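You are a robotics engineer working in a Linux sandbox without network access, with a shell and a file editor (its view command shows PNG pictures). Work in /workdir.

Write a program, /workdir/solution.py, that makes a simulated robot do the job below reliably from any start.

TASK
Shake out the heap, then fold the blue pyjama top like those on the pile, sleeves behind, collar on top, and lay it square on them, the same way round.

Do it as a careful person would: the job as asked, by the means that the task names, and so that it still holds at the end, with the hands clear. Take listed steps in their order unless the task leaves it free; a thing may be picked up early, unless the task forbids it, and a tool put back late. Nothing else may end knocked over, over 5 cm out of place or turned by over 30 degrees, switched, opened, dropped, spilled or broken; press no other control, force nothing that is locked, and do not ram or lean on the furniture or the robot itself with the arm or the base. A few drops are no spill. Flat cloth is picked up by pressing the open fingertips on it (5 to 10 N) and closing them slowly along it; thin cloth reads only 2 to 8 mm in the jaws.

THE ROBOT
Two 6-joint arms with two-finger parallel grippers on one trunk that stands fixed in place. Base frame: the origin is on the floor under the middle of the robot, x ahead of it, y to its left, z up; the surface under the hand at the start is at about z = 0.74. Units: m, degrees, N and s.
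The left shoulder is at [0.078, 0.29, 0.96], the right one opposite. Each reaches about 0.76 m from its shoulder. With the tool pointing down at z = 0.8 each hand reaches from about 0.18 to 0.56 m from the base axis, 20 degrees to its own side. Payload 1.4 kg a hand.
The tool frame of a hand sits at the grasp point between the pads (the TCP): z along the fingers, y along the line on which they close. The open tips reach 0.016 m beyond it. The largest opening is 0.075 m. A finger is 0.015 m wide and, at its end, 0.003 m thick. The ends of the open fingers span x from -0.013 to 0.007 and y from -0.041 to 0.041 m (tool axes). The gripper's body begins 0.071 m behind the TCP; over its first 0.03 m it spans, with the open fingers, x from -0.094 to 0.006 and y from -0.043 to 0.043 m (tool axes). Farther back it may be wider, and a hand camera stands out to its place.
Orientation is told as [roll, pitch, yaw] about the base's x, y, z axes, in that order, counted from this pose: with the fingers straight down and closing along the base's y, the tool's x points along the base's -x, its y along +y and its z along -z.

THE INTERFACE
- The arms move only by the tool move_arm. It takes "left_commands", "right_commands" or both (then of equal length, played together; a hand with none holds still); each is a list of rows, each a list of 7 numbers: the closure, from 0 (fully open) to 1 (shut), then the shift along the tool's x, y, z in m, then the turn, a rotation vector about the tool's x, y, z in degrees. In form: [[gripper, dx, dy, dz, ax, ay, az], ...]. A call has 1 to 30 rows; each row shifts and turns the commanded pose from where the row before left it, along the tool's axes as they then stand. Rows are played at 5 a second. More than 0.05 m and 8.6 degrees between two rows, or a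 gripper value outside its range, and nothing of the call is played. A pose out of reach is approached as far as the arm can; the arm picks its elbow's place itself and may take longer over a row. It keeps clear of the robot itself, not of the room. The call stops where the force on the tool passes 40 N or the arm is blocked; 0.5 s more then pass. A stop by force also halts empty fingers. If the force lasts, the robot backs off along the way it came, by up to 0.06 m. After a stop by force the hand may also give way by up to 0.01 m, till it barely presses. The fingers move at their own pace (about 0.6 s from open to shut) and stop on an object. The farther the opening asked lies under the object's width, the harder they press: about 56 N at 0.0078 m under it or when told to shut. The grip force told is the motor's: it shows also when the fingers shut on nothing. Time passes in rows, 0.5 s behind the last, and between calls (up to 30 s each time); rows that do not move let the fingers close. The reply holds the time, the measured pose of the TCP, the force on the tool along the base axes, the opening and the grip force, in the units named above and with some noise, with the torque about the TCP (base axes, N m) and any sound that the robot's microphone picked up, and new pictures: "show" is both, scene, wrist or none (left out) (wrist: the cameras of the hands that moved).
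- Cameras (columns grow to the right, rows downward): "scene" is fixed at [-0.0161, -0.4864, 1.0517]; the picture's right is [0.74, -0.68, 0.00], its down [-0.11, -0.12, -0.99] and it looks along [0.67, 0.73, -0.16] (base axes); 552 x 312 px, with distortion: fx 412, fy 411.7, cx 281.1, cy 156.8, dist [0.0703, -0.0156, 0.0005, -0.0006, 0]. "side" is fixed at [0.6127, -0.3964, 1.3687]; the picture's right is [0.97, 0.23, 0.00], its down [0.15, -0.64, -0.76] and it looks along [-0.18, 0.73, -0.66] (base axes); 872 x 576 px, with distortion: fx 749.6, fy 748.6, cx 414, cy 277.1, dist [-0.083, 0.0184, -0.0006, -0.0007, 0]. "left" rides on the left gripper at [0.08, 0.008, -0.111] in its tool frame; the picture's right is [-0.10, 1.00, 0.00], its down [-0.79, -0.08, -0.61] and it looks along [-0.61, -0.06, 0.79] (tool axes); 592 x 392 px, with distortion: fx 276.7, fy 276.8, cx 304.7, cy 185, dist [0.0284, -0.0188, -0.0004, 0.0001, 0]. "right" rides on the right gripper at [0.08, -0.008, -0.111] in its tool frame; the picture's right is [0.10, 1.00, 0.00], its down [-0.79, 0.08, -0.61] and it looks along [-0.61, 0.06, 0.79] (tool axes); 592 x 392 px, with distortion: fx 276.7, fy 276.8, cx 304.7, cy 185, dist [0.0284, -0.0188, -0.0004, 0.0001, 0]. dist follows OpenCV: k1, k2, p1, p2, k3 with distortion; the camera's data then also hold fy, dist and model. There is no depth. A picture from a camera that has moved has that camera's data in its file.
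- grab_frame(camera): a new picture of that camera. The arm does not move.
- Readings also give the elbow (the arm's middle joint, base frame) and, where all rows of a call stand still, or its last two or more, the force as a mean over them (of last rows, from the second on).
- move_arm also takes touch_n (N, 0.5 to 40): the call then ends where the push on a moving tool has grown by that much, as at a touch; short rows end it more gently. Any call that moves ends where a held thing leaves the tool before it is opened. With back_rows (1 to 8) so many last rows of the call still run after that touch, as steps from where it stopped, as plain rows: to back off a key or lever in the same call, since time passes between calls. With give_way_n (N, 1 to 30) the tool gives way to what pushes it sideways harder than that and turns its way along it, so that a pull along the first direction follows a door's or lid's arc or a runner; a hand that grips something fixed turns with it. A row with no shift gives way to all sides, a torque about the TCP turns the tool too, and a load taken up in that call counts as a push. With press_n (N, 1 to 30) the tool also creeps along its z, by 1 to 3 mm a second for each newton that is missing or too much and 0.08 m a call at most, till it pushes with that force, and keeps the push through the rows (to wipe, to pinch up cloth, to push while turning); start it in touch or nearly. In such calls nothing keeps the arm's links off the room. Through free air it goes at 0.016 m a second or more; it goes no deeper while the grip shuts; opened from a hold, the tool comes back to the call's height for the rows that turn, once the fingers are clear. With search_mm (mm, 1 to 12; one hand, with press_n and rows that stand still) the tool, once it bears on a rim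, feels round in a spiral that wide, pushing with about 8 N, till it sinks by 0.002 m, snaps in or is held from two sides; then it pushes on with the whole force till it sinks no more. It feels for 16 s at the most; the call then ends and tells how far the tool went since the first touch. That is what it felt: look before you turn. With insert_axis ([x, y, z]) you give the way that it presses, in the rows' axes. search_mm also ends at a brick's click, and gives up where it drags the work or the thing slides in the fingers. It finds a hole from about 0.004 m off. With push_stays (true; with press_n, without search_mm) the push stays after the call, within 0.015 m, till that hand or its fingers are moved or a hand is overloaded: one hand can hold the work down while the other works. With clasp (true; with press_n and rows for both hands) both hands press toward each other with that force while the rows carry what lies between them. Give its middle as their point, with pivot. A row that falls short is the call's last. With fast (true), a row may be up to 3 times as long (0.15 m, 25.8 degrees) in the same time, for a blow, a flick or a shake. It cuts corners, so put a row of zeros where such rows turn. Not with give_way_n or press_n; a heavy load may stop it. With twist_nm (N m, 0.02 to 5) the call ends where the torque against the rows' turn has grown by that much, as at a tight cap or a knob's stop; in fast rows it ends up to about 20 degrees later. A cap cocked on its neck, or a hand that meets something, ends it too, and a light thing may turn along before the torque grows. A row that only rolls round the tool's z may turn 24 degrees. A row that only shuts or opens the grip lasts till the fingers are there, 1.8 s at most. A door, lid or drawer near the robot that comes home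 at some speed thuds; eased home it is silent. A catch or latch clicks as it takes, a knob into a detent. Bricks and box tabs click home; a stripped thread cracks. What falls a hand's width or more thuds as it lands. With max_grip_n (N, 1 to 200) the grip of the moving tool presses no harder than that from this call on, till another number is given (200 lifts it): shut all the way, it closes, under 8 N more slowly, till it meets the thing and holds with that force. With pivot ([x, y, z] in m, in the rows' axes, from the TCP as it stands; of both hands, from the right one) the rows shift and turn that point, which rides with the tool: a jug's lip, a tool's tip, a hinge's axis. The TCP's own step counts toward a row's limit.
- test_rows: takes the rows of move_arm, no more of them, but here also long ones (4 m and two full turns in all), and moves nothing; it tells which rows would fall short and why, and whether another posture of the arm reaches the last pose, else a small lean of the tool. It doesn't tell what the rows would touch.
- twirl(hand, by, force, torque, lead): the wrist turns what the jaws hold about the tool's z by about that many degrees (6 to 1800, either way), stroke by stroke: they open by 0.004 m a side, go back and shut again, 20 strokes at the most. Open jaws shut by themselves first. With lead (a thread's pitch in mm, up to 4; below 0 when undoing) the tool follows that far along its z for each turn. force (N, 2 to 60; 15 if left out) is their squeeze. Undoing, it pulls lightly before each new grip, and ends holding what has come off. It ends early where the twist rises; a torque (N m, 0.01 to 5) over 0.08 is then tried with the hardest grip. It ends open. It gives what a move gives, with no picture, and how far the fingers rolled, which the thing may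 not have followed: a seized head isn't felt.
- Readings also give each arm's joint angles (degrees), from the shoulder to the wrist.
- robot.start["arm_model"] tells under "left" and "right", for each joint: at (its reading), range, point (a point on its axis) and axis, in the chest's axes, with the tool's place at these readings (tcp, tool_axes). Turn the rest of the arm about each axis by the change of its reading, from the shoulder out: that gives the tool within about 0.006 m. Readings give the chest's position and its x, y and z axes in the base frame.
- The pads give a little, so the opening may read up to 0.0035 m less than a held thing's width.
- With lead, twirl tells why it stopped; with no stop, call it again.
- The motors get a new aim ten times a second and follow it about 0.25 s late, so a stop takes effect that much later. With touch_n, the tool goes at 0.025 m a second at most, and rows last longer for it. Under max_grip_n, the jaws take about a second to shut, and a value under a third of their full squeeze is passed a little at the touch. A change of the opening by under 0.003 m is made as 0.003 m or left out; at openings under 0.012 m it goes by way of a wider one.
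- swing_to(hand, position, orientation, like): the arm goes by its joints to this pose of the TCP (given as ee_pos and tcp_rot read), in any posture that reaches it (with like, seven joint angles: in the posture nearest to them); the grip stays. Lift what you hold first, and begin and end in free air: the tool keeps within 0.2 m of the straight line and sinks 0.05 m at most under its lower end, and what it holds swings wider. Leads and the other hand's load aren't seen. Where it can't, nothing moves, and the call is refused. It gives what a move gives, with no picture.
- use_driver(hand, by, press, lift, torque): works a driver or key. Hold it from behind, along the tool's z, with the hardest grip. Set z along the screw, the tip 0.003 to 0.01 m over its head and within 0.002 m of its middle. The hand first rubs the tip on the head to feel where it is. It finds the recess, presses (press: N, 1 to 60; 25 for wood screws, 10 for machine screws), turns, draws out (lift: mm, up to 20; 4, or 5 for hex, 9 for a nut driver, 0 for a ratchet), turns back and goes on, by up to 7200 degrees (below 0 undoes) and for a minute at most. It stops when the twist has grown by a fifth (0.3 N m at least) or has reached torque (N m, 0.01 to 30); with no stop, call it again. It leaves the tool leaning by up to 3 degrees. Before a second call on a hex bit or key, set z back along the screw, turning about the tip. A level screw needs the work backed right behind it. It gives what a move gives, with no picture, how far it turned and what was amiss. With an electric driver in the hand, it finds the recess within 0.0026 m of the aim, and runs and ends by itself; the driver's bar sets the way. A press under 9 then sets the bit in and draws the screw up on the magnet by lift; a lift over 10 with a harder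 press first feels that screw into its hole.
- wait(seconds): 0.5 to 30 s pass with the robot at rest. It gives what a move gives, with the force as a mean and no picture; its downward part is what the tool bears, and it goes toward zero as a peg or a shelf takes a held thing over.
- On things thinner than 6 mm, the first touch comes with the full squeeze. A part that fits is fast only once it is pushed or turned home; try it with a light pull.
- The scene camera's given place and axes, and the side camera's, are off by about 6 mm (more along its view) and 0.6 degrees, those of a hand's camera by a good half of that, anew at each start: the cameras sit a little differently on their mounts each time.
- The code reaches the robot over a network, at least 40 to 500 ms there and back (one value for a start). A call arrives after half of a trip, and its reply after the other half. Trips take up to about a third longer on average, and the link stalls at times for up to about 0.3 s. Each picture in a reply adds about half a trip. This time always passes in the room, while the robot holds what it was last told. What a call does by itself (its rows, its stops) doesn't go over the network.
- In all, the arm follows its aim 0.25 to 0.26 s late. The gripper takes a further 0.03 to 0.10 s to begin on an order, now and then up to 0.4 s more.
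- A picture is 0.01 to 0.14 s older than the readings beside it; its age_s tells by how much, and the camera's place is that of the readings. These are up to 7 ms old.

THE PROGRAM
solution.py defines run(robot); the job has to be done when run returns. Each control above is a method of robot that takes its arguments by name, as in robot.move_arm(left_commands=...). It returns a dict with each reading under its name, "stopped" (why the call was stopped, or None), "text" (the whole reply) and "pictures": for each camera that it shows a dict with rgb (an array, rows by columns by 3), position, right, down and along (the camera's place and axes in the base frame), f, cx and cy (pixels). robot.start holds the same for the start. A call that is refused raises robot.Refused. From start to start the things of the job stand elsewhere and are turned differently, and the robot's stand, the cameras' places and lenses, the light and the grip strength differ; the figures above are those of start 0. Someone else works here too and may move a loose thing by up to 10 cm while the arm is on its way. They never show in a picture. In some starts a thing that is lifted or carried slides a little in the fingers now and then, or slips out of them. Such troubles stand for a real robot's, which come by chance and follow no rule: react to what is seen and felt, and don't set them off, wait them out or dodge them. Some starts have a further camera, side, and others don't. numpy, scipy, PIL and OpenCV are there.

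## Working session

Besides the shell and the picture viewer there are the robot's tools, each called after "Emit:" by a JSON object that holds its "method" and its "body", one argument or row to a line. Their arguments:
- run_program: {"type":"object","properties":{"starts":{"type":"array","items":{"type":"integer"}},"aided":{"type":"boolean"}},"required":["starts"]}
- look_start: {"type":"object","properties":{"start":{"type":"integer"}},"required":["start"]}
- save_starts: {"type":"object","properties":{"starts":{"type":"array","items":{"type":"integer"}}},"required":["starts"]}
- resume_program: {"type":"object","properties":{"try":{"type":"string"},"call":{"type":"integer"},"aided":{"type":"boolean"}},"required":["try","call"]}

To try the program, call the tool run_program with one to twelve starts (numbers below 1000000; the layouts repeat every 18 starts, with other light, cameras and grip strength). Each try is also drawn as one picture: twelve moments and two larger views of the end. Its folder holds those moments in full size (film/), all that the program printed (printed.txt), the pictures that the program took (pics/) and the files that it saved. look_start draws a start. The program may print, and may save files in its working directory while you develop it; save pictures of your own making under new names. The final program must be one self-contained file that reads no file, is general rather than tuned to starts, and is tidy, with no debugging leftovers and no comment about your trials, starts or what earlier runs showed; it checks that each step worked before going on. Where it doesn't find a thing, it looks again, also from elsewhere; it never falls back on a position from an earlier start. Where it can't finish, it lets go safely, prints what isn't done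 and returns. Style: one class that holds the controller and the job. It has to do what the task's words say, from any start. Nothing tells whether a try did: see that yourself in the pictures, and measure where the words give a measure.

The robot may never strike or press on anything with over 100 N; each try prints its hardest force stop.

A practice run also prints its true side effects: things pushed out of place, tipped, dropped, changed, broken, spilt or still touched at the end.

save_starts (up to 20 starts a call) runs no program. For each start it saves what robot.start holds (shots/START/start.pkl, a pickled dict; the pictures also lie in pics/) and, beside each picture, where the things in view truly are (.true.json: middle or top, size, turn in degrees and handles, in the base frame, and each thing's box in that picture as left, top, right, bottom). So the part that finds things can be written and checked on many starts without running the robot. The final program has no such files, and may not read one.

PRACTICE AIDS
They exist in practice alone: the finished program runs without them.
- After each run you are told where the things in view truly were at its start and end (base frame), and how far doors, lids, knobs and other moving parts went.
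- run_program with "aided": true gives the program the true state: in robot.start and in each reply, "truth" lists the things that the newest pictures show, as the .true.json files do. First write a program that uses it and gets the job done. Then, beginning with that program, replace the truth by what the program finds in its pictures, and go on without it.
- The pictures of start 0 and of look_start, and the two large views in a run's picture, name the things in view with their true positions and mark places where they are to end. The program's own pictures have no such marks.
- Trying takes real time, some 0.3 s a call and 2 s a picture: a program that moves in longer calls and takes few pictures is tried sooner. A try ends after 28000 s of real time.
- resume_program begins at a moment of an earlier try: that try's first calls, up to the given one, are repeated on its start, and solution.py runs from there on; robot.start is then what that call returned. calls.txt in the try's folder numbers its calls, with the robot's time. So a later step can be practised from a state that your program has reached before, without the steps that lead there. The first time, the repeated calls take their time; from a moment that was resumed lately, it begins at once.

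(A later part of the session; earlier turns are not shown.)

```bash
cd /workdir && cat src/a_head.py
```

```text
"""Fold the blue pyjama top and lay it on the pile of folded tops.

The top stays face up and is lifted twice, each time pinched at the two ends of a fold line.
First it is lifted by its crease, shaken out, and laid down with the hem half underneath. Then it is
lifted by its left fold, drawn across the pile and laid back over itself, so that both sleeves end
underneath, and its folds are patted flat. That takes both hands: a pile beyond the left arm's reach
is slid nearer for it, and slid back afterwards.

A pose is [x, y, z, yaw, tilt, lean] of the fingertips. Tilt turns the tool about the line on which
the fingers close, so both tips stay level; lean turns it sideways.
"""
import cv2
import numpy as np
from scipy.optimize import least_squares
from scipy.spatial import cKDTree
from scipy.spatial.transform import Rotation

HANDS = ('left', 'right')
SIDES = {'left': 1, 'right': -1}
TABLE = 0.74
TIP = 0.015                       # from the TCP to the fingertips
TIP_CORNER = 0.01                 # how far their ends reach to the side away from the camera
DOWN = np.diag([-1.0, 1.0, -1.0])  # tool axes with the fingers straight down
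UP = np.array([0, 0, 1.0, 0, 0, 0])

# The arm: base of each shoulder, link lengths, and the stand that carries both.
SHOULDER = {'left': np.array([0.06, 0.3, 0.96]), 'right': np.array([0.06, -0.3, 0.96])}
UPPER_ARM, FOREARM, WRIST, ELBOW_BEND = 0.264, 0.2522, 0.074, np.radians(13.76)
JOINT_LIMITS = np.array([118, 175, 88, 88, 118])
STAND_MIDDLE, STAND_HALF = np.array([0.04, 0, 0.83]), np.array([0.12, 0.41, 0.03])

# How far the six joints may lie from their readings, and a camera from its mount (turn, shift).
ERROR_SPREAD = np.r_[np.radians([1.0, 1.2, 1.5, 2.5, 2.2, 2.5, 0.35, 0.35, 0.35]), [0.003] * 3]

# Balls that cover an arm: the link that each rides on, its place in that link's axes, and its radius.
# The links start at the shoulder, the elbow, the knuckle (where the last two joints cross) and the fingertips.
BALLS = np.array(
    [[0, 0, 0, 0.09, 0.04], [0, 0, 0, 0.15, 0.06], [0, 0, 0, 0.21, 0.06]]
    + [[1, 0.01, 0, 0, 0.07], [1, 0.05, 0, 0.06, 0.045], [1, 0.04, 0, 0.12, 0.035], [1, 0.02, 0, 0.18, 0.035],
       [1, 0, 0, FOREARM, 0.04], [2, 0.07, 0, 0, 0.038], [2, 0.03, 0, -0.04, 0.03],
       [3, -0.044, 0, -0.18, 0.035], [3, -0.044, 0, -0.135, 0.035], [3, -0.005, 0, -0.05, 0.02],
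       [3, 0.08, 0, -0.126, 0.008], [3, 0.04, 0, -0.138, 0]]
    + [[3, x, y, -0.098, 0.015] for x in (-0.084, -0.004) for y in (-0.033, 0.033)])
LINKS, RADII = BALLS[:, 0].astype(int), BALLS[:, 4]

# The cut of the tops: u runs from the hem to the collar, v from the middle to the left.
HALF_CUT = np.array([(0, 0.166), (0.263, 0.166), (0.247, 0.207), (0.340, 0.263), (0.399, 0.163),
                     (0.438, 0.066), (0.450, 0.055), (0.439, 0.037), (0.434, 0)])
CUT = np.vstack([HALF_CUT, HALF_CUT[-2::-1] * [1, -1]])
LENGTH = HALF_CUT[:, 0].max()
HALF_WIDTH = 0.089                # of a folded top
CREASE = 0.22                     # where it is folded across, so that the hem stays hidden
PILE_TOP = TABLE + 0.042
PILE_HALF = np.array([0.115, 0.095])
REACH = 0.70                      # from the left shoulder, with room to choose the hand's angles
PINCH_OPENING = 0.06
INSET = 0.02                      # how far a pinch stays from a crease that is there already
PLEAT = 0.02                      # how far a pinched fold reaches up between the fingers
NEAT = 0.025                      # how far the folded top's edges may lie from the pile's

# Where each hand pinches (u, v) and how it is tilted: on the crease, and on the left fold.
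ON_CREASE = {'left': (CREASE, 0.14, 14), 'right': (CREASE, -0.14, 0)}
ON_LEFT_FOLD = {'left': (CREASE, 0.097, 35), 'right': (0.392, 0.089, 0)}
SHAKE = np.array([0.032, 0, -0.065, 0, 0, 0])
HALVED_AT, HALVED_HEADING = np.array([0.405, 0.02]), -78  # where both hands reach the left fold upright
SLEEVE_ROOM = 0.24                # from the middle of the halved top to the wall

# The way of the left fold over the pile, as (ahead, left, up) from the middle of its top.
HANGING = (-0.016, 0.24, 0.3)
DRAGGING = [(-0.003, 0.12, 0.16), (0.0, -0.08, 0.12)]
TURNING = (0.0, -0.1, 0.194)
COMING_BACK = (0.005, 0.024, 0.052)
SETTING_DOWN = [(0.005, 0.045, 0.033), (0.005, 0.071, 0.025)]
FAN = (-15, 0)                    # change of the hands' tilts that spreads the cloth between them
SLANT = -3                        # of the line between the hands against the pile
PATS = [(-0.055, -0.072), (0.05, -0.072), (0.05, 0.072), (-0.055, 0.072)]

# Changes of the hands' poses that keep the near edge from curling while the top hangs free.
UNCURL = {'left': np.array([0, 0, -0.004, -20, 0, 0]), 'right': np.array([0, 0, 0.004, 0, 6, 0])}
FIRM = (0.45, 0.26, 0.09)         # how firmly yaw, tilt and lean are kept meanwhile

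SHAKING, STACKING = 'shaking out the blue top', 'stacking the blue top, folded square, on the pile'
RETURNING = 'sliding the pile back to its place'


# ---------------------------------------------------------------- geometry

def unit(degrees):
    return np.array([np.cos(np.radians(degrees)), np.sin(np.radians(degrees))])


def heading_of(vector):
    return np.degrees(np.arctan2(vector[1], vector[0]))


def wrapped(degrees):
    return (degrees + 180) % 360 - 180


def dot(a, b):
    return (a * b).sum(-1)


def normalised(vectors):
    return vectors / (np.linalg.norm(vectors, axis=-1, keepdims=True) + 1e-12)


def axes_of(poses):
    """Tool axes (as columns) of one pose or of many."""
    euler = np.asarray(poses, float)[..., [3, 5, 4]] * [1, 1, -1]
    turns = Rotation.from_euler('ZXY', euler.reshape(-1, 3), degrees=True).as_matrix()
    return (turns @ DOWN).reshape(euler.shape[:-1] + (3, 3))


def pose_of(point, axes):
    yaw, lean, tilt = Rotation.from_matrix(axes @ DOWN).as_euler('ZXY', degrees=True)
    return np.r_[point, yaw, -tilt, lean]


def linkage(hand, tip, axes):
    """The arm behind each tool pose: the axes of its six joints, a point on each, and the joints' angles."""
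    x, z, base = axes[..., 0], axes[..., 2], SHOULDER[hand]
    knuckle = tip - (0.1663 + TIP) * z - 0.044 * x
    out = normalised((knuckle - base) * [1, 1, 0])
    up = np.broadcast_to(UP[:3], out.shape)
    side = np.cross(up, out)
    link = normalised(z - dot(z, side)[..., None] * side)
    wrist, shoulder = knuckle - WRIST * link, base + 0.02 * out
    ahead, above = dot(wrist - shoulder, out), (wrist - shoulder)[..., 2]
    span = np.hypot(ahead, above)
    bend = np.arccos(np.clip((span ** 2 - UPPER_ARM ** 2 - FOREARM ** 2) / (2 * UPPER_ARM * FOREARM), -1, 1))
    rise = np.arctan2(ahead, above) - np.arctan2(FOREARM * np.sin(bend), UPPER_ARM + FOREARM * np.cos(bend))
    pitch = np.arctan2(dot(link, out), link[..., 2]) - rise - bend - ELBOW_BEND
    swing = np.arcsin(np.clip(dot(z, side), -1, 1))
    across = np.cross(side, link)
    roll = np.arctan2(dot(np.cross(across, x), z), dot(across, x))
    elbow = shoulder + UPPER_ARM * (out * np.sin(rise)[..., None] + up * np.cos(rise)[..., None])
    return (np.stack([up, side, side, side, -across, z], -2),
            np.stack([base + 0 * out, shoulder, elbow, wrist, knuckle, knuckle], -2),
            np.stack([np.arctan2(out[..., 1], out[..., 0]), rise, bend + ELBOW_BEND, pitch, swing, roll], -1))


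def twists(hand, tip, axes):
    """How the fingertips turn and shift with each joint."""
    hinges, pivots, _ = linkage(hand, tip, axes)
    return np.concatenate([hinges, np.cross(hinges, tip[..., None, :] - pivots)], -1)


def displaced(tip, axes, twist):
    return tip + twist[..., 3:], Rotation.from_rotvec(twist[..., :3]).as_matrix() @ axes


def posture(hand, poses, errors):
    """For each pose: the room left to the joints' limits (degrees), and the middles of the arm's balls."""
    tip, axes = poses[..., :3], axes_of(poses)
    hinges, pivots, angles = linkage(hand, tip, axes)
    side, (shoulder, elbow, wrist, knuckle) = hinges[..., 1, :], np.moveaxis(pivots, -2, 0)[1:5]
    stretch = UPPER_ARM + FOREARM - np.linalg.norm(wrist - shoulder, axis=-1, keepdims=True)
    slack = np.concatenate([350 * stretch, JOINT_LIMITS - abs(wrapped(np.degrees(angles - errors)))[..., 1:]], -1)
    frames = [np.stack([np.cross(along, side), side, along], -1)
              for along in (normalised(elbow - shoulder), normalised(wrist - elbow), normalised(knuckle - wrist))]
    frames, origins = np.stack(frames + [axes], -3), np.stack([shoulder, elbow, knuckle, tip], -2)
    return slack, origins[..., LINKS, :] + np.einsum('...kij,kj->...ki', frames[..., LINKS, :, :], BALLS[:, 1:4])


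def box_distance(points, half):
    beyond = abs(points) - half
    return np.linalg.norm(np.maximum(beyond, 0), axis=-1) + np.minimum(beyond.max(-1), 0)


def ball_gaps(one, other):
    distances = np.linalg.norm(one[..., :, None, :] - other[..., None, :, :], axis=-1)
    return (distances - RADII[:, None] - RADII).min(-1)


# ---------------------------------------------------------------- the outline of a top

def outline(**values):
    """A top on a plane: the middle of its hem, its heading, and the lines at which it is folded under."""
    return {'x': 0.0, 'y': 0.0, 'z': TABLE + 0.003, 'heading': 0.0, 'scale': 1.0,
            'crease': -1.0, 'crease_slant': 0.0, 'hem': -1.0, 'hem_slant': 0.0,
            'left': 1.0, 'left_slant': 0.0, 'right': 1.0, 'right_slant': 0.0, **values}


def folded(**values):
    return outline(**{'z': PILE_TOP - 0.005, 'crease': 0.233, 'left': HALF_WIDTH, 'right': HALF_WIDTH, **values})


def halved(**values):
    """A top folded across, whose sleeves may lie drawn in a little."""
    return outline(**{'z': TABLE + 0.005, 'crease': CREASE, 'hem': 2 * CREASE - 0.01,
                      'left': 0.24, 'left_slant': -0.135, 'right': 0.24, 'right_slant': -0.135, **values})


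def point_on(top, u, v):
    ahead, left = unit(top['heading']), unit(top['heading'] + 90)
    return np.array([top['x'], top['y']]) + top['scale'] * (np.multiply.outer(u, ahead) + np.multiply.outer(v, left))


def middle_of(top):
    return point_on(top, (LENGTH + max(top['crease'], 0)) / 2, 0)


def from_middle(top, ahead, left):
    return (middle_of(top) + np.multiply.outer(ahead, unit(top['heading']))
            + np.multiply.outer(left, unit(top['heading'] + 90)))


def placed(top, middle, heading):
    turned = {**top, 'heading': heading}
    x, y = middle - middle_of(turned) + [top['x'], top['y']]
    return {**turned, 'x': x, 'y': y}


def apart(one, other):
    return np.linalg.norm(middle_of(one) - middle_of(other))


def cloth_coordinates(top, points):
    offset = (points[..., :2] - [top['x'], top['y']]) / top['scale']
    return offset @ unit(top['heading']), offset @ unit(top['heading'] + 90)


def fold_line(top, side, u):
    """How far from the middle the fold on that side lies."""
    return top[side] + top[side + '_slant'] * (u / LENGTH - 0.5)


def outside_by(top, points):
    """Distance of points from the outline, negative inside."""
    u, v = cloth_coordinates(top, points)
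    edges = np.roll(CUT, -1, axis=0) - CUT
    du, dv = u[..., None] - CUT[:, 0], v[..., None] - CUT[:, 1]
    along = np.clip((du * edges[:, 0] + dv * edges[:, 1]) / dot(edges, edges), 0, 1)
    distance = np.hypot(du - along * edges[:, 0], dv - along * edges[:, 1]).min(-1)
    crossings = ((dv < 0) != (dv < edges[:, 1])) & (du < edges[:, 0] * dv / (edges[:, 1] + 1e-12))
    distance = np.where(crossings.sum(-1) % 2, -distance, distance)
    hem_half = np.maximum(u - top['hem'] - top['hem_slant'] * v, abs(v) - CUT[0, 1])
    return np.max([np.minimum(distance, hem_half), top['crease'] + top['crease_slant'] * v - u,
                   v - fold_line(top, 'left', u), -v - fold_line(top, 'right', u)], 0)


def rim_of(top):
    """Points all round the outline."""
    steps = np.linspace(0, 1, 12, endpoint=False)[:, None, None]
    u, v = (CUT + steps * (np.roll(CUT, -1, axis=0) - CUT)).reshape(-1, 2).T
    u = np.maximum(u, top['crease'] + top['crease_slant'] * v)
    return point_on(top, u, np.clip(v, -fold_line(top, 'right', u), fold_line(top, 'left', u)))


# ---------------------------------------------------------------- pictures

def find_colour(rgb, colour):
    """The pixels of that colour, the pixels where something may hide it, and the points of its visible edge."""
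    red, green, blue = np.moveaxis(cv2.GaussianBlur(rgb.astype(np.float32), (0, 0), 0.8), 2, 0)
    total = red + green + blue + 12
    blueness, greenness = (blue - red) / total, (green - (red + blue) / 2) / total
    plain = (blueness > -0.14) & (blueness < 0.06) & (abs(greenness) < 0.05)
    light = np.percentile(total[plain], 85) if plain.any() else 0
    tint, least = (blueness, 0.08) if colour == 'blue' else (np.where(blueness > -0.12, greenness, 0), 0.06)
    kernel = np.ones((5, 5), np.uint8)
    core = cv2.erode((tint > least).astype(np.uint8), kernel)
    dark = cv2.morphologyEx((plain & (total < 0.5 * light)).astype(np.uint8), cv2.MORPH_OPEN, kernel)
    printed = ((blueness < -0.14) & (greenness > 0.03)).astype(np.uint8)
    hidden = cv2.dilate(dark | cv2.erode(printed, kernel[:3, :3]), kernel, iterations=2) > 0
    hidden[:3], hidden[-3:], hidden[:, :3], hidden[:, -3:] = True, True, True, True
    mask = np.zeros_like(core)
    if core.sum() < 100:
        return mask > 0, hidden, np.zeros((0, 2))
    ground = plain & (total > 0.6 * light)
    level = 0.45 * np.median(tint[core > 0]) + 0.55 * (np.median(tint[ground]) if ground.any() else 0)
    found = (tint > level).astype(np.uint8) & cv2.dilate(core, kernel, iterations=3)
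    contours = cv2.findContours(found, cv2.RETR_EXTERNAL, cv2.CHAIN_APPROX_NONE)[0]
    contours = [c for c in contours if len(c) > 40]
    cv2.drawContours(mask, contours, -1, 1, cv2.FILLED)
    edge = np.vstack([c[:, 0] for c in contours] + [np.zeros((0, 2), int)])
    return mask > 0, hidden, edge[~hidden[edge[:, 1], edge[:, 0]]].astype(float)


def lens_of(picture):
    matrix = [[picture['f'], 0, picture['cx']], [0, picture.get('fy', picture['f']), picture['cy']], [0, 0, 1]]
    return np.array(matrix, float), np.array(picture.get('dist', np.zeros(5)), float)
```

```bash
cd /workdir && cat src/b_ctrl.py
```

```text
class Folder:
    """Moves the arms, finds the things with the hand cameras, and does the job."""

    def __init__(self, robot):
        self.robot = robot
        self.reading = robot.start
        self.errors = {hand: 0 * ERROR_SPREAD for hand in HANDS}
        self.height_error = {hand: 0.0 for hand in HANDS}
        self.aim = {hand: self.measured(hand) for hand in HANDS}
        self.closure = {hand: float(np.clip(1 - self.opening(hand) / 0.075, 0, 1)) for hand in HANDS}
        self.holding = set()
        self.wall, self.left_wall, self.right_wall = 0.8, 0.39, -0.56
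        self.pile = None
        self.undone = {SHAKING, STACKING}

    # ------------------------------------------------------------ moving

    def read_tool(self, hand):
        axes = Rotation.from_euler('xyz', self.reading[hand + '_tcp_rot'], degrees=True).as_matrix() @ DOWN
        return self.reading[hand + '_ee_pos'] + TIP * axes[:, 2], axes

    def measured(self, hand):
        tip, axes = self.read_tool(hand)
        pose = pose_of(*displaced(tip, axes, self.errors[hand][:6] @ twists(hand, tip, axes)))
        return pose - self.height_error[hand] * UP

    def opening(self, hand):
        return self.reading[hand + '_grip_width']

    def rows(self, hand, poses, closures):
        """The rows of move_arm that lead from the present aim through the poses."""
        poses = np.vstack([self.aim[hand], poses])
        tips, axes = poses[:, :3], axes_of(poses)
        tips, axes = displaced(tips, axes, -self.errors[hand][:6] @ twists(hand, tips, axes))
        shifts = np.einsum('nji,nj->ni', axes[:-1], np.diff(tips - TIP * axes[..., 2], axis=0))
        turns = Rotation.from_matrix(axes[:-1].transpose(0, 2, 1) @ axes[1:]).as_rotvec(degrees=True)
        return np.c_[np.clip(closures, 0, 1), shifts, turns].tolist()

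    def spaced(self, ways, step, turn):
        """Poses from the present aims through the ways' poses, in step for both hands."""
        keys = np.array([np.vstack([self.aim[hand], way]) for hand, way in ways.items()])
        tracks = []
        for start, end in zip(keys.transpose(1, 0, 2), keys.transpose(1, 0, 2)[1:]):
            size = max(np.linalg.norm((end - start)[:, :3], axis=1).max() / step,
                       abs(end - start)[:, 3:].sum(1).max() / turn)
            tracks.extend(np.linspace(start, end, max(int(np.ceil(size)), 1) + 1)[1:])
        return dict(zip(ways, np.array(tracks).transpose(1, 0, 2)))

    def move(self, ways, closure=None, step=0.044, rest=0, **options):
        """Go straight through the poses. Tells whether the hands got to the end."""
        tracks = self.spaced(ways, step, 8.5)
        count = len(next(iter(tracks.values())))
        closures = {}
        for hand, track in tracks.items():
            last = self.closure[hand] if closure is None or hand in self.holding else closure
            closures[hand] = np.r_[np.linspace(self.closure[hand], last, count + 1)[1:], [last] * rest]
            tracks[hand] = np.vstack([track] + [track[-1]] * rest)
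        for first in range(0, count + rest, 30):
            part = slice(first, first + 30)
            commands = {hand + '_commands': self.rows(hand, track[part], closures[hand][part])
                        for hand, track in tracks.items()}
            self.reading = self.robot.move_arm(**commands, **options)
            cut_short = self.reading.get('stopped') or any('reach' in key for key in self.reading)
            for hand, track in tracks.items():
                self.aim[hand], self.closure[hand] = track[part][-1].copy(), closures[hand][part][-1]
                if cut_short:
                    self.aim[hand] = self.measured(hand)
                    if hand not in self.holding:
                        self.closure[hand] = float(np.clip(1 - self.opening(hand) / 0.075, 0, 1))
                elif 'press_n' in options:
                    self.aim[hand][:3] = self.measured(hand)[:3] - [0, 0, 0.003]
            if cut_short:
                return False
        return True

    def stay(self, hands, rows, closure=None, **options):
        """Rows that keep the aim, while the fingers move or the tool presses."""
        return self.move({hand: [self.aim[hand]] * rows for hand in hands}, closure, **options)

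    def strain(self, tracks, caution):
        """For each pose, how far it goes beyond the arms' reach, into the room or toward the other arm."""
        balls, terms = {}, []
        for hand in HANDS:
            slack, balls[hand] = posture(hand, tracks.get(hand, self.aim[hand]), self.errors[hand][:6])
            if hand not in tracks:
                continue
            points = balls[hand]
            free = [box_distance(points - STAND_MIDDLE, STAND_HALF) - 0.015 * caution, points[..., 2] - TABLE,
                    self.wall - points[..., 0], self.left_wall - points[..., 1], points[..., 1] - self.right_wall]
            if self.pile is not None:
                u, v = cloth_coordinates(self.pile, points)
                local = np.stack([u - (LENGTH + self.pile['crease']) / 2, v, points[..., 2] - TABLE], -1)
                free.append(box_distance(local, np.r_[PILE_HALF, PILE_TOP - TABLE]))
            free = np.stack([(distance - RADII).min(-1) for distance in free], -1)
            terms += [4 * np.maximum(2 + 3 * caution - slack, 0), 2000 * np.maximum(0.016 - free, 0)]
        terms.append(1000 * np.maximum(0.03 + 0.01 * caution - ball_gaps(balls['left'], balls['right']), 0))
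        return np.concatenate(terms, -1)

    def eased(self, tracks, firmness, before=None, caution=1):
        """The tracks with their angles changed as little and as smoothly as the arms' limits allow."""
        hands = list(tracks)
        wanted = np.hstack([tracks[hand][:, 3:] for hand in hands])
        count, width = wanted.shape
        steps = np.eye(count) - np.eye(count, k=-1)
        smooth = np.kron(np.vstack([0.3 * steps, (steps @ steps)[1:]]), np.eye(width))
        start = np.tile(np.hstack([(before or self.aim)[hand][3:] for hand in hands]), count)
        weights = np.hstack([np.broadcast_to(firmness, (count, 3))] * len(hands)).ravel()
        stiffness = smooth.T @ smooth + np.diag(weights ** 2)
        pull = smooth.T @ smooth @ start + weights ** 2 * wanted.ravel()

        def turned(angles):
            parts = np.hsplit(angles.reshape(count, width), len(hands))
            return {hand: np.c_[tracks[hand][:, :3], part] for hand, part in zip(hands, parts)}

        def strain_at(angles):
            return self.strain(turned(angles), caution)

        def cost(angles):
            return (strain_at(angles) ** 2).sum() + angles @ stiffness @ angles - 2 * pull @ angles

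        angles, damping = wanted.ravel().copy(), 0.01
        for _ in range(60):
            strain, now = strain_at(angles), cost(angles)
            slopes = np.stack([strain_at(angles + np.tile(nudge, count)) - strain
                               for nudge in 0.05 * np.eye(width)], -1) / 0.05
            matrix = stiffness.copy()
            for row, slope in enumerate(slopes):
                block = slice(row * width, (row + 1) * width)
                matrix[block, block] += slope.T @ slope
            gradient = np.einsum('nkw,nk->nw', slopes, strain).ravel() + stiffness @ angles - pull
            for _ in range(8):
                trial = angles - np.clip(np.linalg.solve(matrix + damping * np.eye(len(angles)), gradient), -6, 6)
                gain = now - cost(trial)
                if gain > 0:
                    angles, damping = trial, damping / 4
                    break
                damping = 5 * damping + 0.01
            if gain < 0.05:
                break
        return turned(angles)

    def follow(self, ways, closure=None, step=0.03, rest=0, exact=False, firmness=(0.4, 0.12, 0.1)):
        """Go through the poses with angles that suit the arms, and with wider margins after each stop.

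        With exact, the last angles are kept.
        """
        for caution in (1, 2, 3):
            tracks = self.spaced(ways, step, 8.0)
            weights = np.tile(firmness, (len(next(iter(tracks.values()))), 1))
            if exact:
                weights[-1] = 100
            done = self.move(self.eased(tracks, weights, caution=caution), closure, rest=rest)
            if done or any(self.opening(hand) < 0.001 for hand in self.holding):
                return done
            missed = sum(np.linalg.norm(track[:, :3] - self.aim[hand][:3], axis=1) for hand, track in tracks.items())
            ways = {hand: track[min(missed.argmin() + 2, len(track) - 1):] for hand, track in tracks.items()}
        return False

    # ------------------------------------------------------------ seeing

    def view(self, hand, picture):
        """A picture with its camera's place and axes in the frame of the tool as it is read."""
        tip, axes = self.read_tool(hand)
        return {'hand': hand, 'rgb': picture['rgb'], 'lens': lens_of(picture), 'tip': tip, 'axes': axes,
                'twists': twists(hand, tip, axes), 'place': axes.T @ (picture['position'] - tip),
                'frame': axes.T @ np.array([picture['right'], picture['down'], picture['along']], float).T}

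    def snap(self):
        return [self.view(hand, self.robot.grab_frame(camera=hand)['pictures'][hand]) for hand in HANDS]

    @staticmethod
    def camera_of(view, errors):
        tip, axes = displaced(view['tip'], view['axes'], errors[:6] @ view['twists'])
        turn = Rotation.from_rotvec(errors[6:9]).as_matrix()
        return tip + axes @ (view['place'] + errors[9:]), axes @ turn @ view['frame']

    def on_plane(self, view, errors, directions, z):
        place, frame = self.camera_of(view, errors)
        sight = directions @ frame.T
        return place[:2] + sight[:, :2] * (z - place[2]) / np.minimum(sight[:, 2:], -0.05)

    def survey(self, views, colour, z, cell=0.005):
        """A map of the plane at height z: 1 where the colour is seen, -1 where it is not, 0 where hidden."""
        grid = np.stack(np.meshgrid(np.arange(-0.2, 1.1, cell), np.arange(-1.0, 0.8, cell), indexing='ij'), -1)
        votes = np.zeros(grid.shape[:2], np.float32)
        for view in views:
            mask, hidden, _ = find_colour(view['rgb'], colour)
            place, frame = self.camera_of(view, self.errors[view['hand']])
            local = (np.dstack([grid, np.full(votes.shape, z)]) - place) @ frame
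            near = np.hypot(local[..., 0], local[..., 1]) < 1.4 * local[..., 2]
            pixels = np.full(grid.shape, -1, np.float32)
            pixels[near] = cv2.projectPoints(local[near], np.zeros(3), np.zeros(3), *view['lens'])[0][:, 0]
            seen = np.where(mask, 1, np.where(hidden, 0, -0.7)).astype(np.float32)
            votes += cv2.remap(seen, pixels, None, cv2.INTER_NEAREST)
        return grid, np.sign(votes)

    def mismatch(self, views, colour, top, spots):
        """How much of what is seen near these spots is at odds with the outline."""
        grid, votes = self.survey(views, colour, top['z'])
        near = np.linalg.norm(grid[..., None, :] - spots, axis=-1).min(-1) < 0.2
        distance, votes = outside_by(top, grid[near]), votes[near]
        at_odds, covered = (abs(distance) > 0.015) & (distance * votes > 0), (distance < 0) & (votes != 0)
        return at_odds.sum() / max(covered.sum(), 300)

    def search(self, views, colour, top, headings, cell=0.005):
        """The outline at the places and headings where it covers the colour best, the best first."""
        grid, votes = self.survey(views, colour, top['z'], cell)
        middle_u = (LENGTH + max(top['crease'], 0)) / 2
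        half = int((LENGTH - middle_u + 0.09) / cell)
        patch = (np.stack(np.mgrid[-half:half + 1, -half:half + 1], -1)) * cell
        found = []
        for heading in headings:
            x, y = -middle_u * unit(heading)
            inside = outside_by({**top, 'x': x, 'y': y, 'heading': heading}, patch) < 0
            scores = cv2.matchTemplate(votes, inside.astype(np.float32), cv2.TM_CCORR)
            row, column = np.unravel_index(scores.argmax(), scores.shape)
            x, y = grid[row + half, column + half] + [x, y]
            found.append((scores[row, column], {**top, 'x': x, 'y': y, 'heading': float(heading)}))
        return [shape for _, shape in sorted(found, key=lambda pair: -pair[0])]

    def locate(self, views, colour, top, spread, turn, calibrate=False):
        """The best fit of the outline anywhere on the table, turned by up to turn degrees."""
        guesses = []
        for guess in self.search(views, colour, top, top['heading'] + np.arange(-turn, turn + 1, 10)):
            if all(abs(wrapped(guess['heading'] - other['heading'])) > 25 for other in guesses):
                guesses.append(guess)
        fits = [self.fit(views, colour, guess, spread, calibrate) for guess in guesses[:6]]
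        return max(fits, key=lambda shape: shape['seen'] + shape['agrees'])

    def fit(self, views, colour, top, spread, calibrate=False):
        """Fit the outline to the colour's edges. Spread names the values to fit and how far each may be off.

        With calibrate, the errors of the arms' readings are fitted too. The result also holds the edges'
        points, how much of the outline was seen, and how much of the edges agrees with it.
        """
        rays = []
        for view in views:
            edge = find_colour(view['rgb'], colour)[2]
            if len(edge) >= 30:
                directions = np.c_[cv2.undistortPoints(edge[:, None], *view['lens'])[:, 0], np.ones(len(edge))]
                rays.append((view, directions[::1 + len(edge) // 300]))
        if not rays:
            return {**top, 'seen': 0.0, 'agrees': 0.0}
        spread = {'x': 0.05, 'y': 0.05, 'heading': 10.0, **spread}
        arms = np.tile(ERROR_SPREAD, 2 * calibrate)
        sigmas = np.r_[list(spread.values()), arms, [np.radians(0.4)] * 3 * len(rays)]

        def unpack(guess):
            values, errors, wobbles = np.split(guess * sigmas, [len(spread), len(spread) + len(arms)])
            shape = {**top, **{name: top[name] + value for name, value in zip(spread, values)}}
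            errors = dict(zip(HANDS, errors.reshape(2, -1))) if calibrate else self.errors
            edges = [self.on_plane(view, errors[view['hand']] + np.pad(wobble, (6, 3)), directions, shape['z'])
                     for (view, directions), wobble in zip(rays, wobbles.reshape(-1, 3))]
            return shape, errors, np.vstack(edges)

        def misfit(guess, tolerance):
            shape, _, edges = unpack(guess)
            distance = outside_by(shape, edges)
            return np.r_[150 * distance / np.sqrt(1 + (distance / tolerance) ** 2), guess]

        guess = np.zeros(len(sigmas))
        for tolerance in (0.04, 0.012, 0.004):
            guess = least_squares(misfit, guess, args=(tolerance,), max_nfev=15, ftol=1e-4).x
        shape, errors, edges = unpack(guess)
        return {**shape, 'errors': errors, 'edges': edges,
                'seen': np.mean(cKDTree(edges).query(rim_of(shape))[0] < 0.012),
                'agrees': np.mean(abs(outside_by(shape, edges)) < 0.008)}
```

```bash
cd /workdir && cat src/c_job.py
```

```text
    # ------------------------------------------------------------ looking for things

    def look_from(self, poses):
        self.follow(poses, closure=1, step=0.044, rest=2)
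        return self.snap()

    def look_over_table(self, near, y):
        """Both cameras look over the table from the line x = near on, at either side of y."""
        y = np.clip(y, -0.15, 0.12)
        return self.look_from({hand: [max(near + 0.03, 0.22), y + side * 0.17, 0.99, 0, -5, 0]
                               for hand, side in SIDES.items()})

    def look_over_pile(self, middle, shift=0.0, yaw=0.0):
        """Both cameras look at that place on the right, the left one from as near as it comfortably gets."""
        x, y = np.maximum(middle - 0.085 * unit(yaw) + [0, shift], [0.26, self.right_wall + 0.12])
        return self.look_from({'left': [np.clip(x, 0.3, 0.36), max(y + 0.26, -0.13), 0.96, -35, 0, -25],
                               'right': [x, y, 1.0, yaw, -10, 0]})

    def find_open_top(self, views):
        """Find the top lying open, and from many views of it how the arms differ from their readings."""
        top = self.locate(views, 'blue', outline(), {'scale': 0.003}, 180, calibrate=True)
        for shift in (0, 0.06, -0.06):
            x, y = middle_of(top) if top['agrees'] > 0.7 else (0.42, 0.0)
            self.wall = min(self.wall, x + LENGTH / 2)
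            views = views + self.look_over_pile([x, y + shift - 0.4])
            views += self.look_over_table(x - LENGTH / 2, y + shift)
            views += self.look_from({hand: [x, y + side * 0.17, 0.92, 90, tilt, 0]
                                     for (hand, side), tilt in zip(SIDES.items(), (0, -5))})
            top = self.locate(views, 'blue', outline(), {'scale': 0.003}, 180, calibrate=True)
            if top['seen'] > 0.8 and top['agrees'] > 0.8:
                self.errors = top['errors']
                self.aim = {hand: self.measured(hand) for hand in HANDS}
                self.wall = rim_of(top)[:, 0].max()
                return top, views
            views = []
        raise RuntimeError('the blue top was not found lying open')

    def find_halved_top(self, expected):
        """Look for the top that is folded across, from further places too until its outline is clear."""
        spread = {'scale': 0.003, 'crease': 0.02, 'crease_slant': 0.05, 'hem': 0.02, 'hem_slant': 0.05,
                  'left': 0.02, 'left_slant': 0.1, 'right': 0.02, 'right_slant': 0.1}
        views, top = [], expected
        for shift, turn in ((0, 0), (0.06, -15), (-0.06, 15)):
            from_above, _ = self.look_from({'left': [*point_on(top, CREASE, shift), 1.0, top['heading'] + turn, -3, 0],
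                                            'right': [0.3, middle_of(top)[1] - 0.26, 1.0, -20, 0, 0]})
            views.append(from_above)
            top = self.locate(views, 'blue', halved(heading=expected['heading']), spread, 30)
            if top['seen'] > 0.6 and top['agrees'] > 0.75:
                return top
            top = top if top['agrees'] > 0.5 else expected
        if top is expected:
            raise RuntimeError('the blue top was not found folded across')
        return top

    def find_top_again(self, top):
        if top['crease'] > 0:
            return self.find_halved_top(top)
        return self.find_open_top(self.look_over_table(top['x'], top['y']))[0]

    def find_pile(self, middle, heading, views=()):
        """Look for the pile's top in these views, and from further places until its outline is clear."""
        for shift, yaw in ((0, 0), (0.08, -25), (-0.04, 15), (-0.1, -10)):
            views = views or self.look_over_pile(middle, shift, heading + yaw)
            found = self.locate(views, 'green', folded(heading=heading), {'scale': 0.015}, 40)
            if found['seen'] > 0.7 and found['agrees'] > 0.75 and abs(found['scale'] - 1) < 0.06:
                self.pile = placed(folded(), middle_of(found), found['heading'])
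                return self.pile
            views, middle = (), middle_of(found) if found['agrees'] > 0.6 else middle
        raise RuntimeError('the pile was not found')

    def find_laid_top(self):
        """Look for the folded top on the pile, from further places too until its outline is clear."""
        views, expected = [], {**self.pile, 'z': PILE_TOP + 0.012}
        for shift, yaw in ((0, 0), (0.06, -20), (-0.04, 15)):
            _, from_above = self.look_over_pile(middle_of(expected), shift, expected['heading'] + yaw)
            views.append(from_above)
            top = self.locate(views, 'blue', expected, {'left': 0.01, 'right': 0.01, 'crease': 0.02}, 10)
            if top['seen'] > 0.55 and top['agrees'] > 0.55:
                return top
        raise RuntimeError('the blue top was not found folded on the pile')

    # ------------------------------------------------------------ handling cloth

    def pinch_poses(self, top, places, turn):
        """Poses at the places on the top, with level fingertips and within the arms' limits."""
        wanted = {}
        for hand, (u, v, tilt) in places.items():
            u = max(u, top['crease'] + top['crease_slant'] * v + INSET)
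            wanted[hand] = np.r_[point_on(top, u, v), top['z'], top['heading'] + turn, tilt, 0]
        tracks = self.eased({hand: np.array([pose + 0.04 * UP, pose]) for hand, pose in wanted.items()},
                            (1.2, 0.2, 100), before=wanted)
        return {hand: track[-1] for hand, track in tracks.items()}

    def pinch(self, spots):
        """Press the open fingertips on the cloth, close them and lift a little.

        Returns the poses in which they first pressed on it, or None if a hand got nothing.
        """
        self.move({hand: spot + 0.017 * UP for hand, spot in spots.items()}, step=0.02, rest=2)
        self.aim = {hand: self.measured(hand) for hand in HANDS}
        self.move({hand: spot + np.r_[-0.013 * axes_of(spot)[:2, 2], 0.007, 0, 0, 0] for hand, spot in spots.items()},
                  rest=1)
        self.stay(HANDS, 6, press_n=7)
        misses = {hand: (self.measured(hand) - spot)[:3] for hand, spot in spots.items()}
        if all(np.linalg.norm(miss) < 0.025 for miss in misses.values()):
            for hand, miss in misses.items():
                error = miss[2] - TIP_CORNER * max(axes_of(spots[hand])[2, 0], 0)
                self.height_error[hand] += error
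                self.aim[hand][2] -= error
            touch = {hand: self.measured(hand) for hand in HANDS}
            if not self.stay(HANDS, 5, closure=1, rest=1, press_n=7):
                self.stay(HANDS, 1, closure=1, rest=2)
            self.holding = set(HANDS)
            self.move({hand: touch[hand] + 0.035 * UP for hand in HANDS}, step=0.02)
            if self.holds():
                return touch
            self.move({hand: touch[hand] + 0.012 * UP for hand in HANDS}, step=0.02)
        self.release(np.zeros(2))
        return None

    def holds(self):
        return all(0.001 < self.opening(hand) < 0.02 for hand in HANDS)

    def take(self, top, places, turn):
        """Pinch the top at the places; where it has moved or a pinch does not take, look again and try anew.

        Returns the top, and the poses in which the hands took it.
        """
        settled = False
        for _ in range(5):
            spots = self.pinch_poses(top, places, turn)
            self.follow({hand: spot + 0.06 * UP for hand, spot in spots.items()}, closure=1 - PINCH_OPENING / 0.075,
                        step=0.04, rest=2, exact=True)
            if settled or self.mismatch(self.snap(), 'blue', top, [spot[:2] for spot in spots.values()]) < 0.04:
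                touch = self.pinch(spots)
                if touch:
                    return top, touch
            before, top = top, self.find_top_again(top)
            settled = apart(top, before) < 0.015
        raise RuntimeError('the blue top could not be pinched')

    @staticmethod
    def spanned(span, middle, height, direction, tilts, leans, turn=0):
        """Poses for both hands, a span apart along the direction, and turned against it by so much."""
        return {hand: np.r_[middle + side * span / 2 * unit(direction), height, direction + turn, tilt, lean]
                for (hand, side), tilt, lean in zip(SIDES.items(), tilts, leans)}

    def carry(self, *keys, **options):
        """Take the top through these pairs of poses."""
        self.follow({hand: [key[hand] for key in keys] for hand in HANDS}, **{'step': 0.025, **options})
        if not self.holds():
            raise RuntimeError('the blue top slipped from a hand')
        if any(np.linalg.norm((self.measured(hand) - keys[-1][hand])[:3]) > 0.06 for hand in HANDS):
            raise RuntimeError('the hands were stopped while they carried the blue top')

    def trim(self):
        """Take the arms' sag out of the aims that follow."""
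        for hand in HANDS:
            self.aim[hand][:3] = self.measured(hand)[:3]

    def release(self, outward):
        """Open, and draw the fingers off outward so that the pleats fall flat."""
        self.holding.clear()
        self.stay(HANDS, 1, closure=0.45, rest=2)
        self.follow({hand: [self.aim[hand] + np.r_[0.03 * outward, height, 0, 0, 0] for height in (0.03, 0.11)]
                     for hand in HANDS}, step=0.02)

    # ------------------------------------------------------------ sliding the pile

    def place_in_reach(self, pile):
        """The pile moved just so far that the left hand reaches over all of it."""
        middle = middle_of(pile)
        for distance in np.arange(0, 0.4, 0.01):
            heading = pile['heading'] - np.clip(130 * distance, 0, max(pile['heading'] + 18, 0))
            across = (heading + pile['heading']) / 2 + 90
            way = heading_of([np.clip(middle[0], 0.4, min(self.wall - 0.25, 0.44)) - middle[0], distance])
            goal = placed(pile, middle + distance * unit(np.clip(way, across - 22, across + 22)), heading)
            if np.linalg.norm(from_middle(goal, -0.093, -HALF_WIDTH) - SHOULDER['left'][:2]) < REACH:
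                break
        return goal

    def slide_pile(self, goal):
        """Push the pile with the right fingertips, at the spot on its side that also turns it as wanted."""
        pile, turn = self.pile, goal['heading'] - self.pile['heading']
        side = np.sign((middle_of(goal) - middle_of(pile)) @ unit(pile['heading'] + 90))
        along_side = np.linspace(-0.07, 0.07, 57)
        starts, ends = (from_middle(shape, along_side, -side * PILE_HALF[1]) for shape in (pile, goal))
        levers, ways = (starts + ends - middle_of(pile) - middle_of(goal)) / 2, ends - starts
        turns = (levers[:, 0] * ways[:, 1] - levers[:, 1] * ways[:, 0]) / (0.08 ** 2 + dot(levers, levers))
        best = abs(np.degrees(turns) - turn).argmin()
        start, end, off = starts[best], ends[best], -side * unit(pile['heading'] + 90)
        if side > 0:
            angles = (pile['heading'], np.clip(200 * (start[0] - 0.32), 0, 38), -6)
            gap, low, firmness = 0.027, 0.013, (0.4, 0.05, 0.6)
        else:
            angles = (pile['heading'] + 75, -10, 0)
            gap, low, firmness = 0.045, 0.016, (0.2, 0.6, 0.05)

        def pose(point, away, height):
            return np.r_[point + away * off, TABLE + height, angles]

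        self.follow({'right': pose(start, gap, 0.13)}, closure=1, step=0.044, firmness=firmness)
        self.pile = None
        if self.follow({'right': pose(start, gap, 0.025)}, step=0.02, rest=1, firmness=firmness):
            self.aim['right'][:3] = self.measured('right')[:3]
            push = self.spaced({'right': [pose(start, gap - 0.01, low), pose(end, 0.004, low)]}, 0.012, 8)
            self.move(self.eased(push, firmness), rest=1)
        end = self.aim['right'][:2]
        self.follow({'right': [pose(end, 0.02, 0.02), pose(end, gap, 0.14)]}, firmness=firmness)
        self.pile = goal

    def bring_pile_in_reach(self):
        for _ in range(4):
            goal = self.place_in_reach(self.pile)
            if apart(goal, self.pile) < 0.025:
                return
            self.undone.add(RETURNING)
            self.slide_pile(goal)
            self.find_pile(middle_of(goal), goal['heading'])
        raise RuntimeError('the pile could not be slid within reach of both hands')

    def put_pile_back(self, home, top):
        """Slide the pile home, following it by the top that now covers it."""
        for _ in range(3):
            pile, before = self.pile, top
            if apart(home, pile) < 0.025:
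                break
            self.slide_pile(home)
            top = self.find_laid_top()
            self.pile = placed(pile, middle_of(pile) + middle_of(top) - middle_of(before),
                               pile['heading'] + top['heading'] - before['heading'])
        if apart(home, self.pile) > 0.05:
            raise RuntimeError('the pile did not follow the push')
        self.undone.discard(RETURNING)

    # ------------------------------------------------------------ the job

    def shake_and_fold_across(self, top):
        """Lift the top by its crease, shake it, and lay it down, collar to the right, on its hem half."""
        top, touch = self.take(top, ON_CREASE, 90)
        left, right = touch['left'], touch['right']
        middle, direction = (left + right)[:2] / 2, heading_of(left - right)
        span, forward = np.linalg.norm((left - right)[:2]) + 0.003, unit(HALVED_HEADING)
        place = np.array([min(HALVED_AT[0], self.wall - SLEEVE_ROOM), HALVED_AT[1]])

        def key(ahead, height, leans):
            return self.spanned(span, place + ahead * forward, TABLE + height, HALVED_HEADING + 90,
                                (left[4], 0), leans)

        self.carry(self.spanned(span, middle - [0.04, 0], 1.06, direction, (left[4], right[4]), (-15, -15)))
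        self.move({hand: [aim + SHAKE, aim] * 4 for hand, aim in self.aim.items()}, step=0.1, rest=4, fast=True)
        self.carry(key(0.13, 0.245, (-45, -10)), rest=4)
        self.undone.discard(SHAKING)
        self.trim()
        self.carry(key(0.125, 0.212, (-45, -10)), key(-0.02, 0.083, (-33, -17)), step=0.015)
        self.trim()
        self.carry(key(-0.075, 0.028, (-27, -20)), key(PLEAT - 0.115, 0.02, (-25, -20)), step=0.015)
        self.release(-forward)
        return self.find_halved_top(placed(halved(), place, HALVED_HEADING))

    def fold_sides_onto_pile(self, top):
        """Lift the top by its left fold and lay it on the pile, to the right and back, sleeves underneath."""
        top, touch = self.take(top, ON_LEFT_FOLD, 0)
        left, right = touch['left'], touch['right']
        middle, direction = (left + right)[:2] / 2, heading_of(left - right)
        span, tilts = np.linalg.norm((left - right)[:2]), np.add((left[4], right[4]), FAN)
        off_middle = cloth_coordinates(top, middle)[0] - (LENGTH + top['crease']) / 2
        heading = self.pile['heading']

        def held(place, height, direction, leans):
            poses = self.spanned(span, place, height, direction, tilts, leans, -180)
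            hanging = np.interp(height - PILE_TOP, (0.16, HANGING[2]), (0, 1))
            return {hand: pose + hanging * UNCURL[hand] for hand, pose in poses.items()}

        def key(ahead, aside, height):
            return held(from_middle(self.pile, off_middle + ahead, aside), PILE_TOP + height,
                        heading + 180 + SLANT, (-50, 100 * height))

        self.carry(held(middle - [0.05, 0], 0.98, direction, (-10, 10)),
                   held(np.array([0.42, middle[1] - 0.04]), PILE_TOP + HANGING[2], direction + 15, (-20, 30)),
                   firmness=FIRM)
        self.carry(key(*HANGING), rest=3, firmness=FIRM)
        self.trim()
        self.carry(*(key(*place) for place in DRAGGING), step=0.02, firmness=FIRM)
        self.trim()
        self.carry(key(*TURNING), step=0.015, rest=2, firmness=FIRM)
        self.carry(key(*COMING_BACK), step=0.015, firmness=FIRM)
        self.trim()
        self.carry(*(key(*place) for place in SETTING_DOWN), step=0.015, firmness=FIRM)
        self.release(unit(heading + 90))
        return self.find_laid_top()

    def pat_flat(self):
        """Press the open right fingertips lightly on both side folds, so that no loop stands up."""
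        firmness = (0.3, 0.3, 1.0)
        for ahead, aside in PATS:
            spot = np.r_[from_middle(self.pile, ahead, aside), PILE_TOP, self.pile['heading'] + 90, 0, 0]
            above = {'right': spot + 0.075 * UP}
            if (self.follow(above, closure=1 - PINCH_OPENING / 0.075, step=0.04, firmness=firmness)
                    and self.follow({'right': spot + 0.015 * UP}, step=0.015, firmness=firmness)):
                self.stay(['right'], 5, press_n=5)
            self.follow(above, step=0.02, firmness=firmness)
        return self.find_laid_top()

    def lies_neatly(self, top):
        """Whether the folded top has the pile's heading, and reaches just to its edges on all four sides."""
        edges = np.percentile(cloth_coordinates(self.pile, top['edges']), (1, 99), axis=1)
        wanted = [[self.pile['crease'], -HALF_WIDTH], [LENGTH, HALF_WIDTH]]
        return abs(edges - wanted).max() < NEAT and abs(top['heading'] - self.pile['heading']) < 10

    def do_job(self):
        top, views = self.find_open_top([self.view(hand, self.robot.start['pictures'][hand]) for hand in HANDS])
        self.find_pile(middle_of(top) - [0, 0.4], 0, views)
        self.right_wall = rim_of(self.pile)[:, 1].min() - 0.07
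        top = self.shake_and_fold_across(top)
        home = self.find_pile(middle_of(self.pile), self.pile['heading'])
        self.bring_pile_in_reach()
        self.fold_sides_onto_pile(self.find_halved_top(top))
        top = self.pat_flat()
        if self.lies_neatly(top):
            self.undone.discard(STACKING)
        self.put_pile_back(home, top)
        if self.undone:
            raise RuntimeError("the blue top's edges do not match the pile's")
        print('Done: the blue top lies folded on the pile.')

    def give_up(self, problem):
        """Lower whatever is still held, take the hands off it, and tell what is left undone."""
        if self.holding:
            self.follow({hand: np.r_[aim[:2], min(aim[2], PILE_TOP + 0.04), aim[3:]] for hand, aim in self.aim.items()})
            self.release(np.zeros(2))
        print(f"Not done: {'; '.join(sorted(self.undone))} ({problem}).")


def run(robot):
    folder = Folder(robot)
    try:
        folder.do_job()
    except (RuntimeError, robot.Refused) as problem:
        folder.give_up(problem)
```

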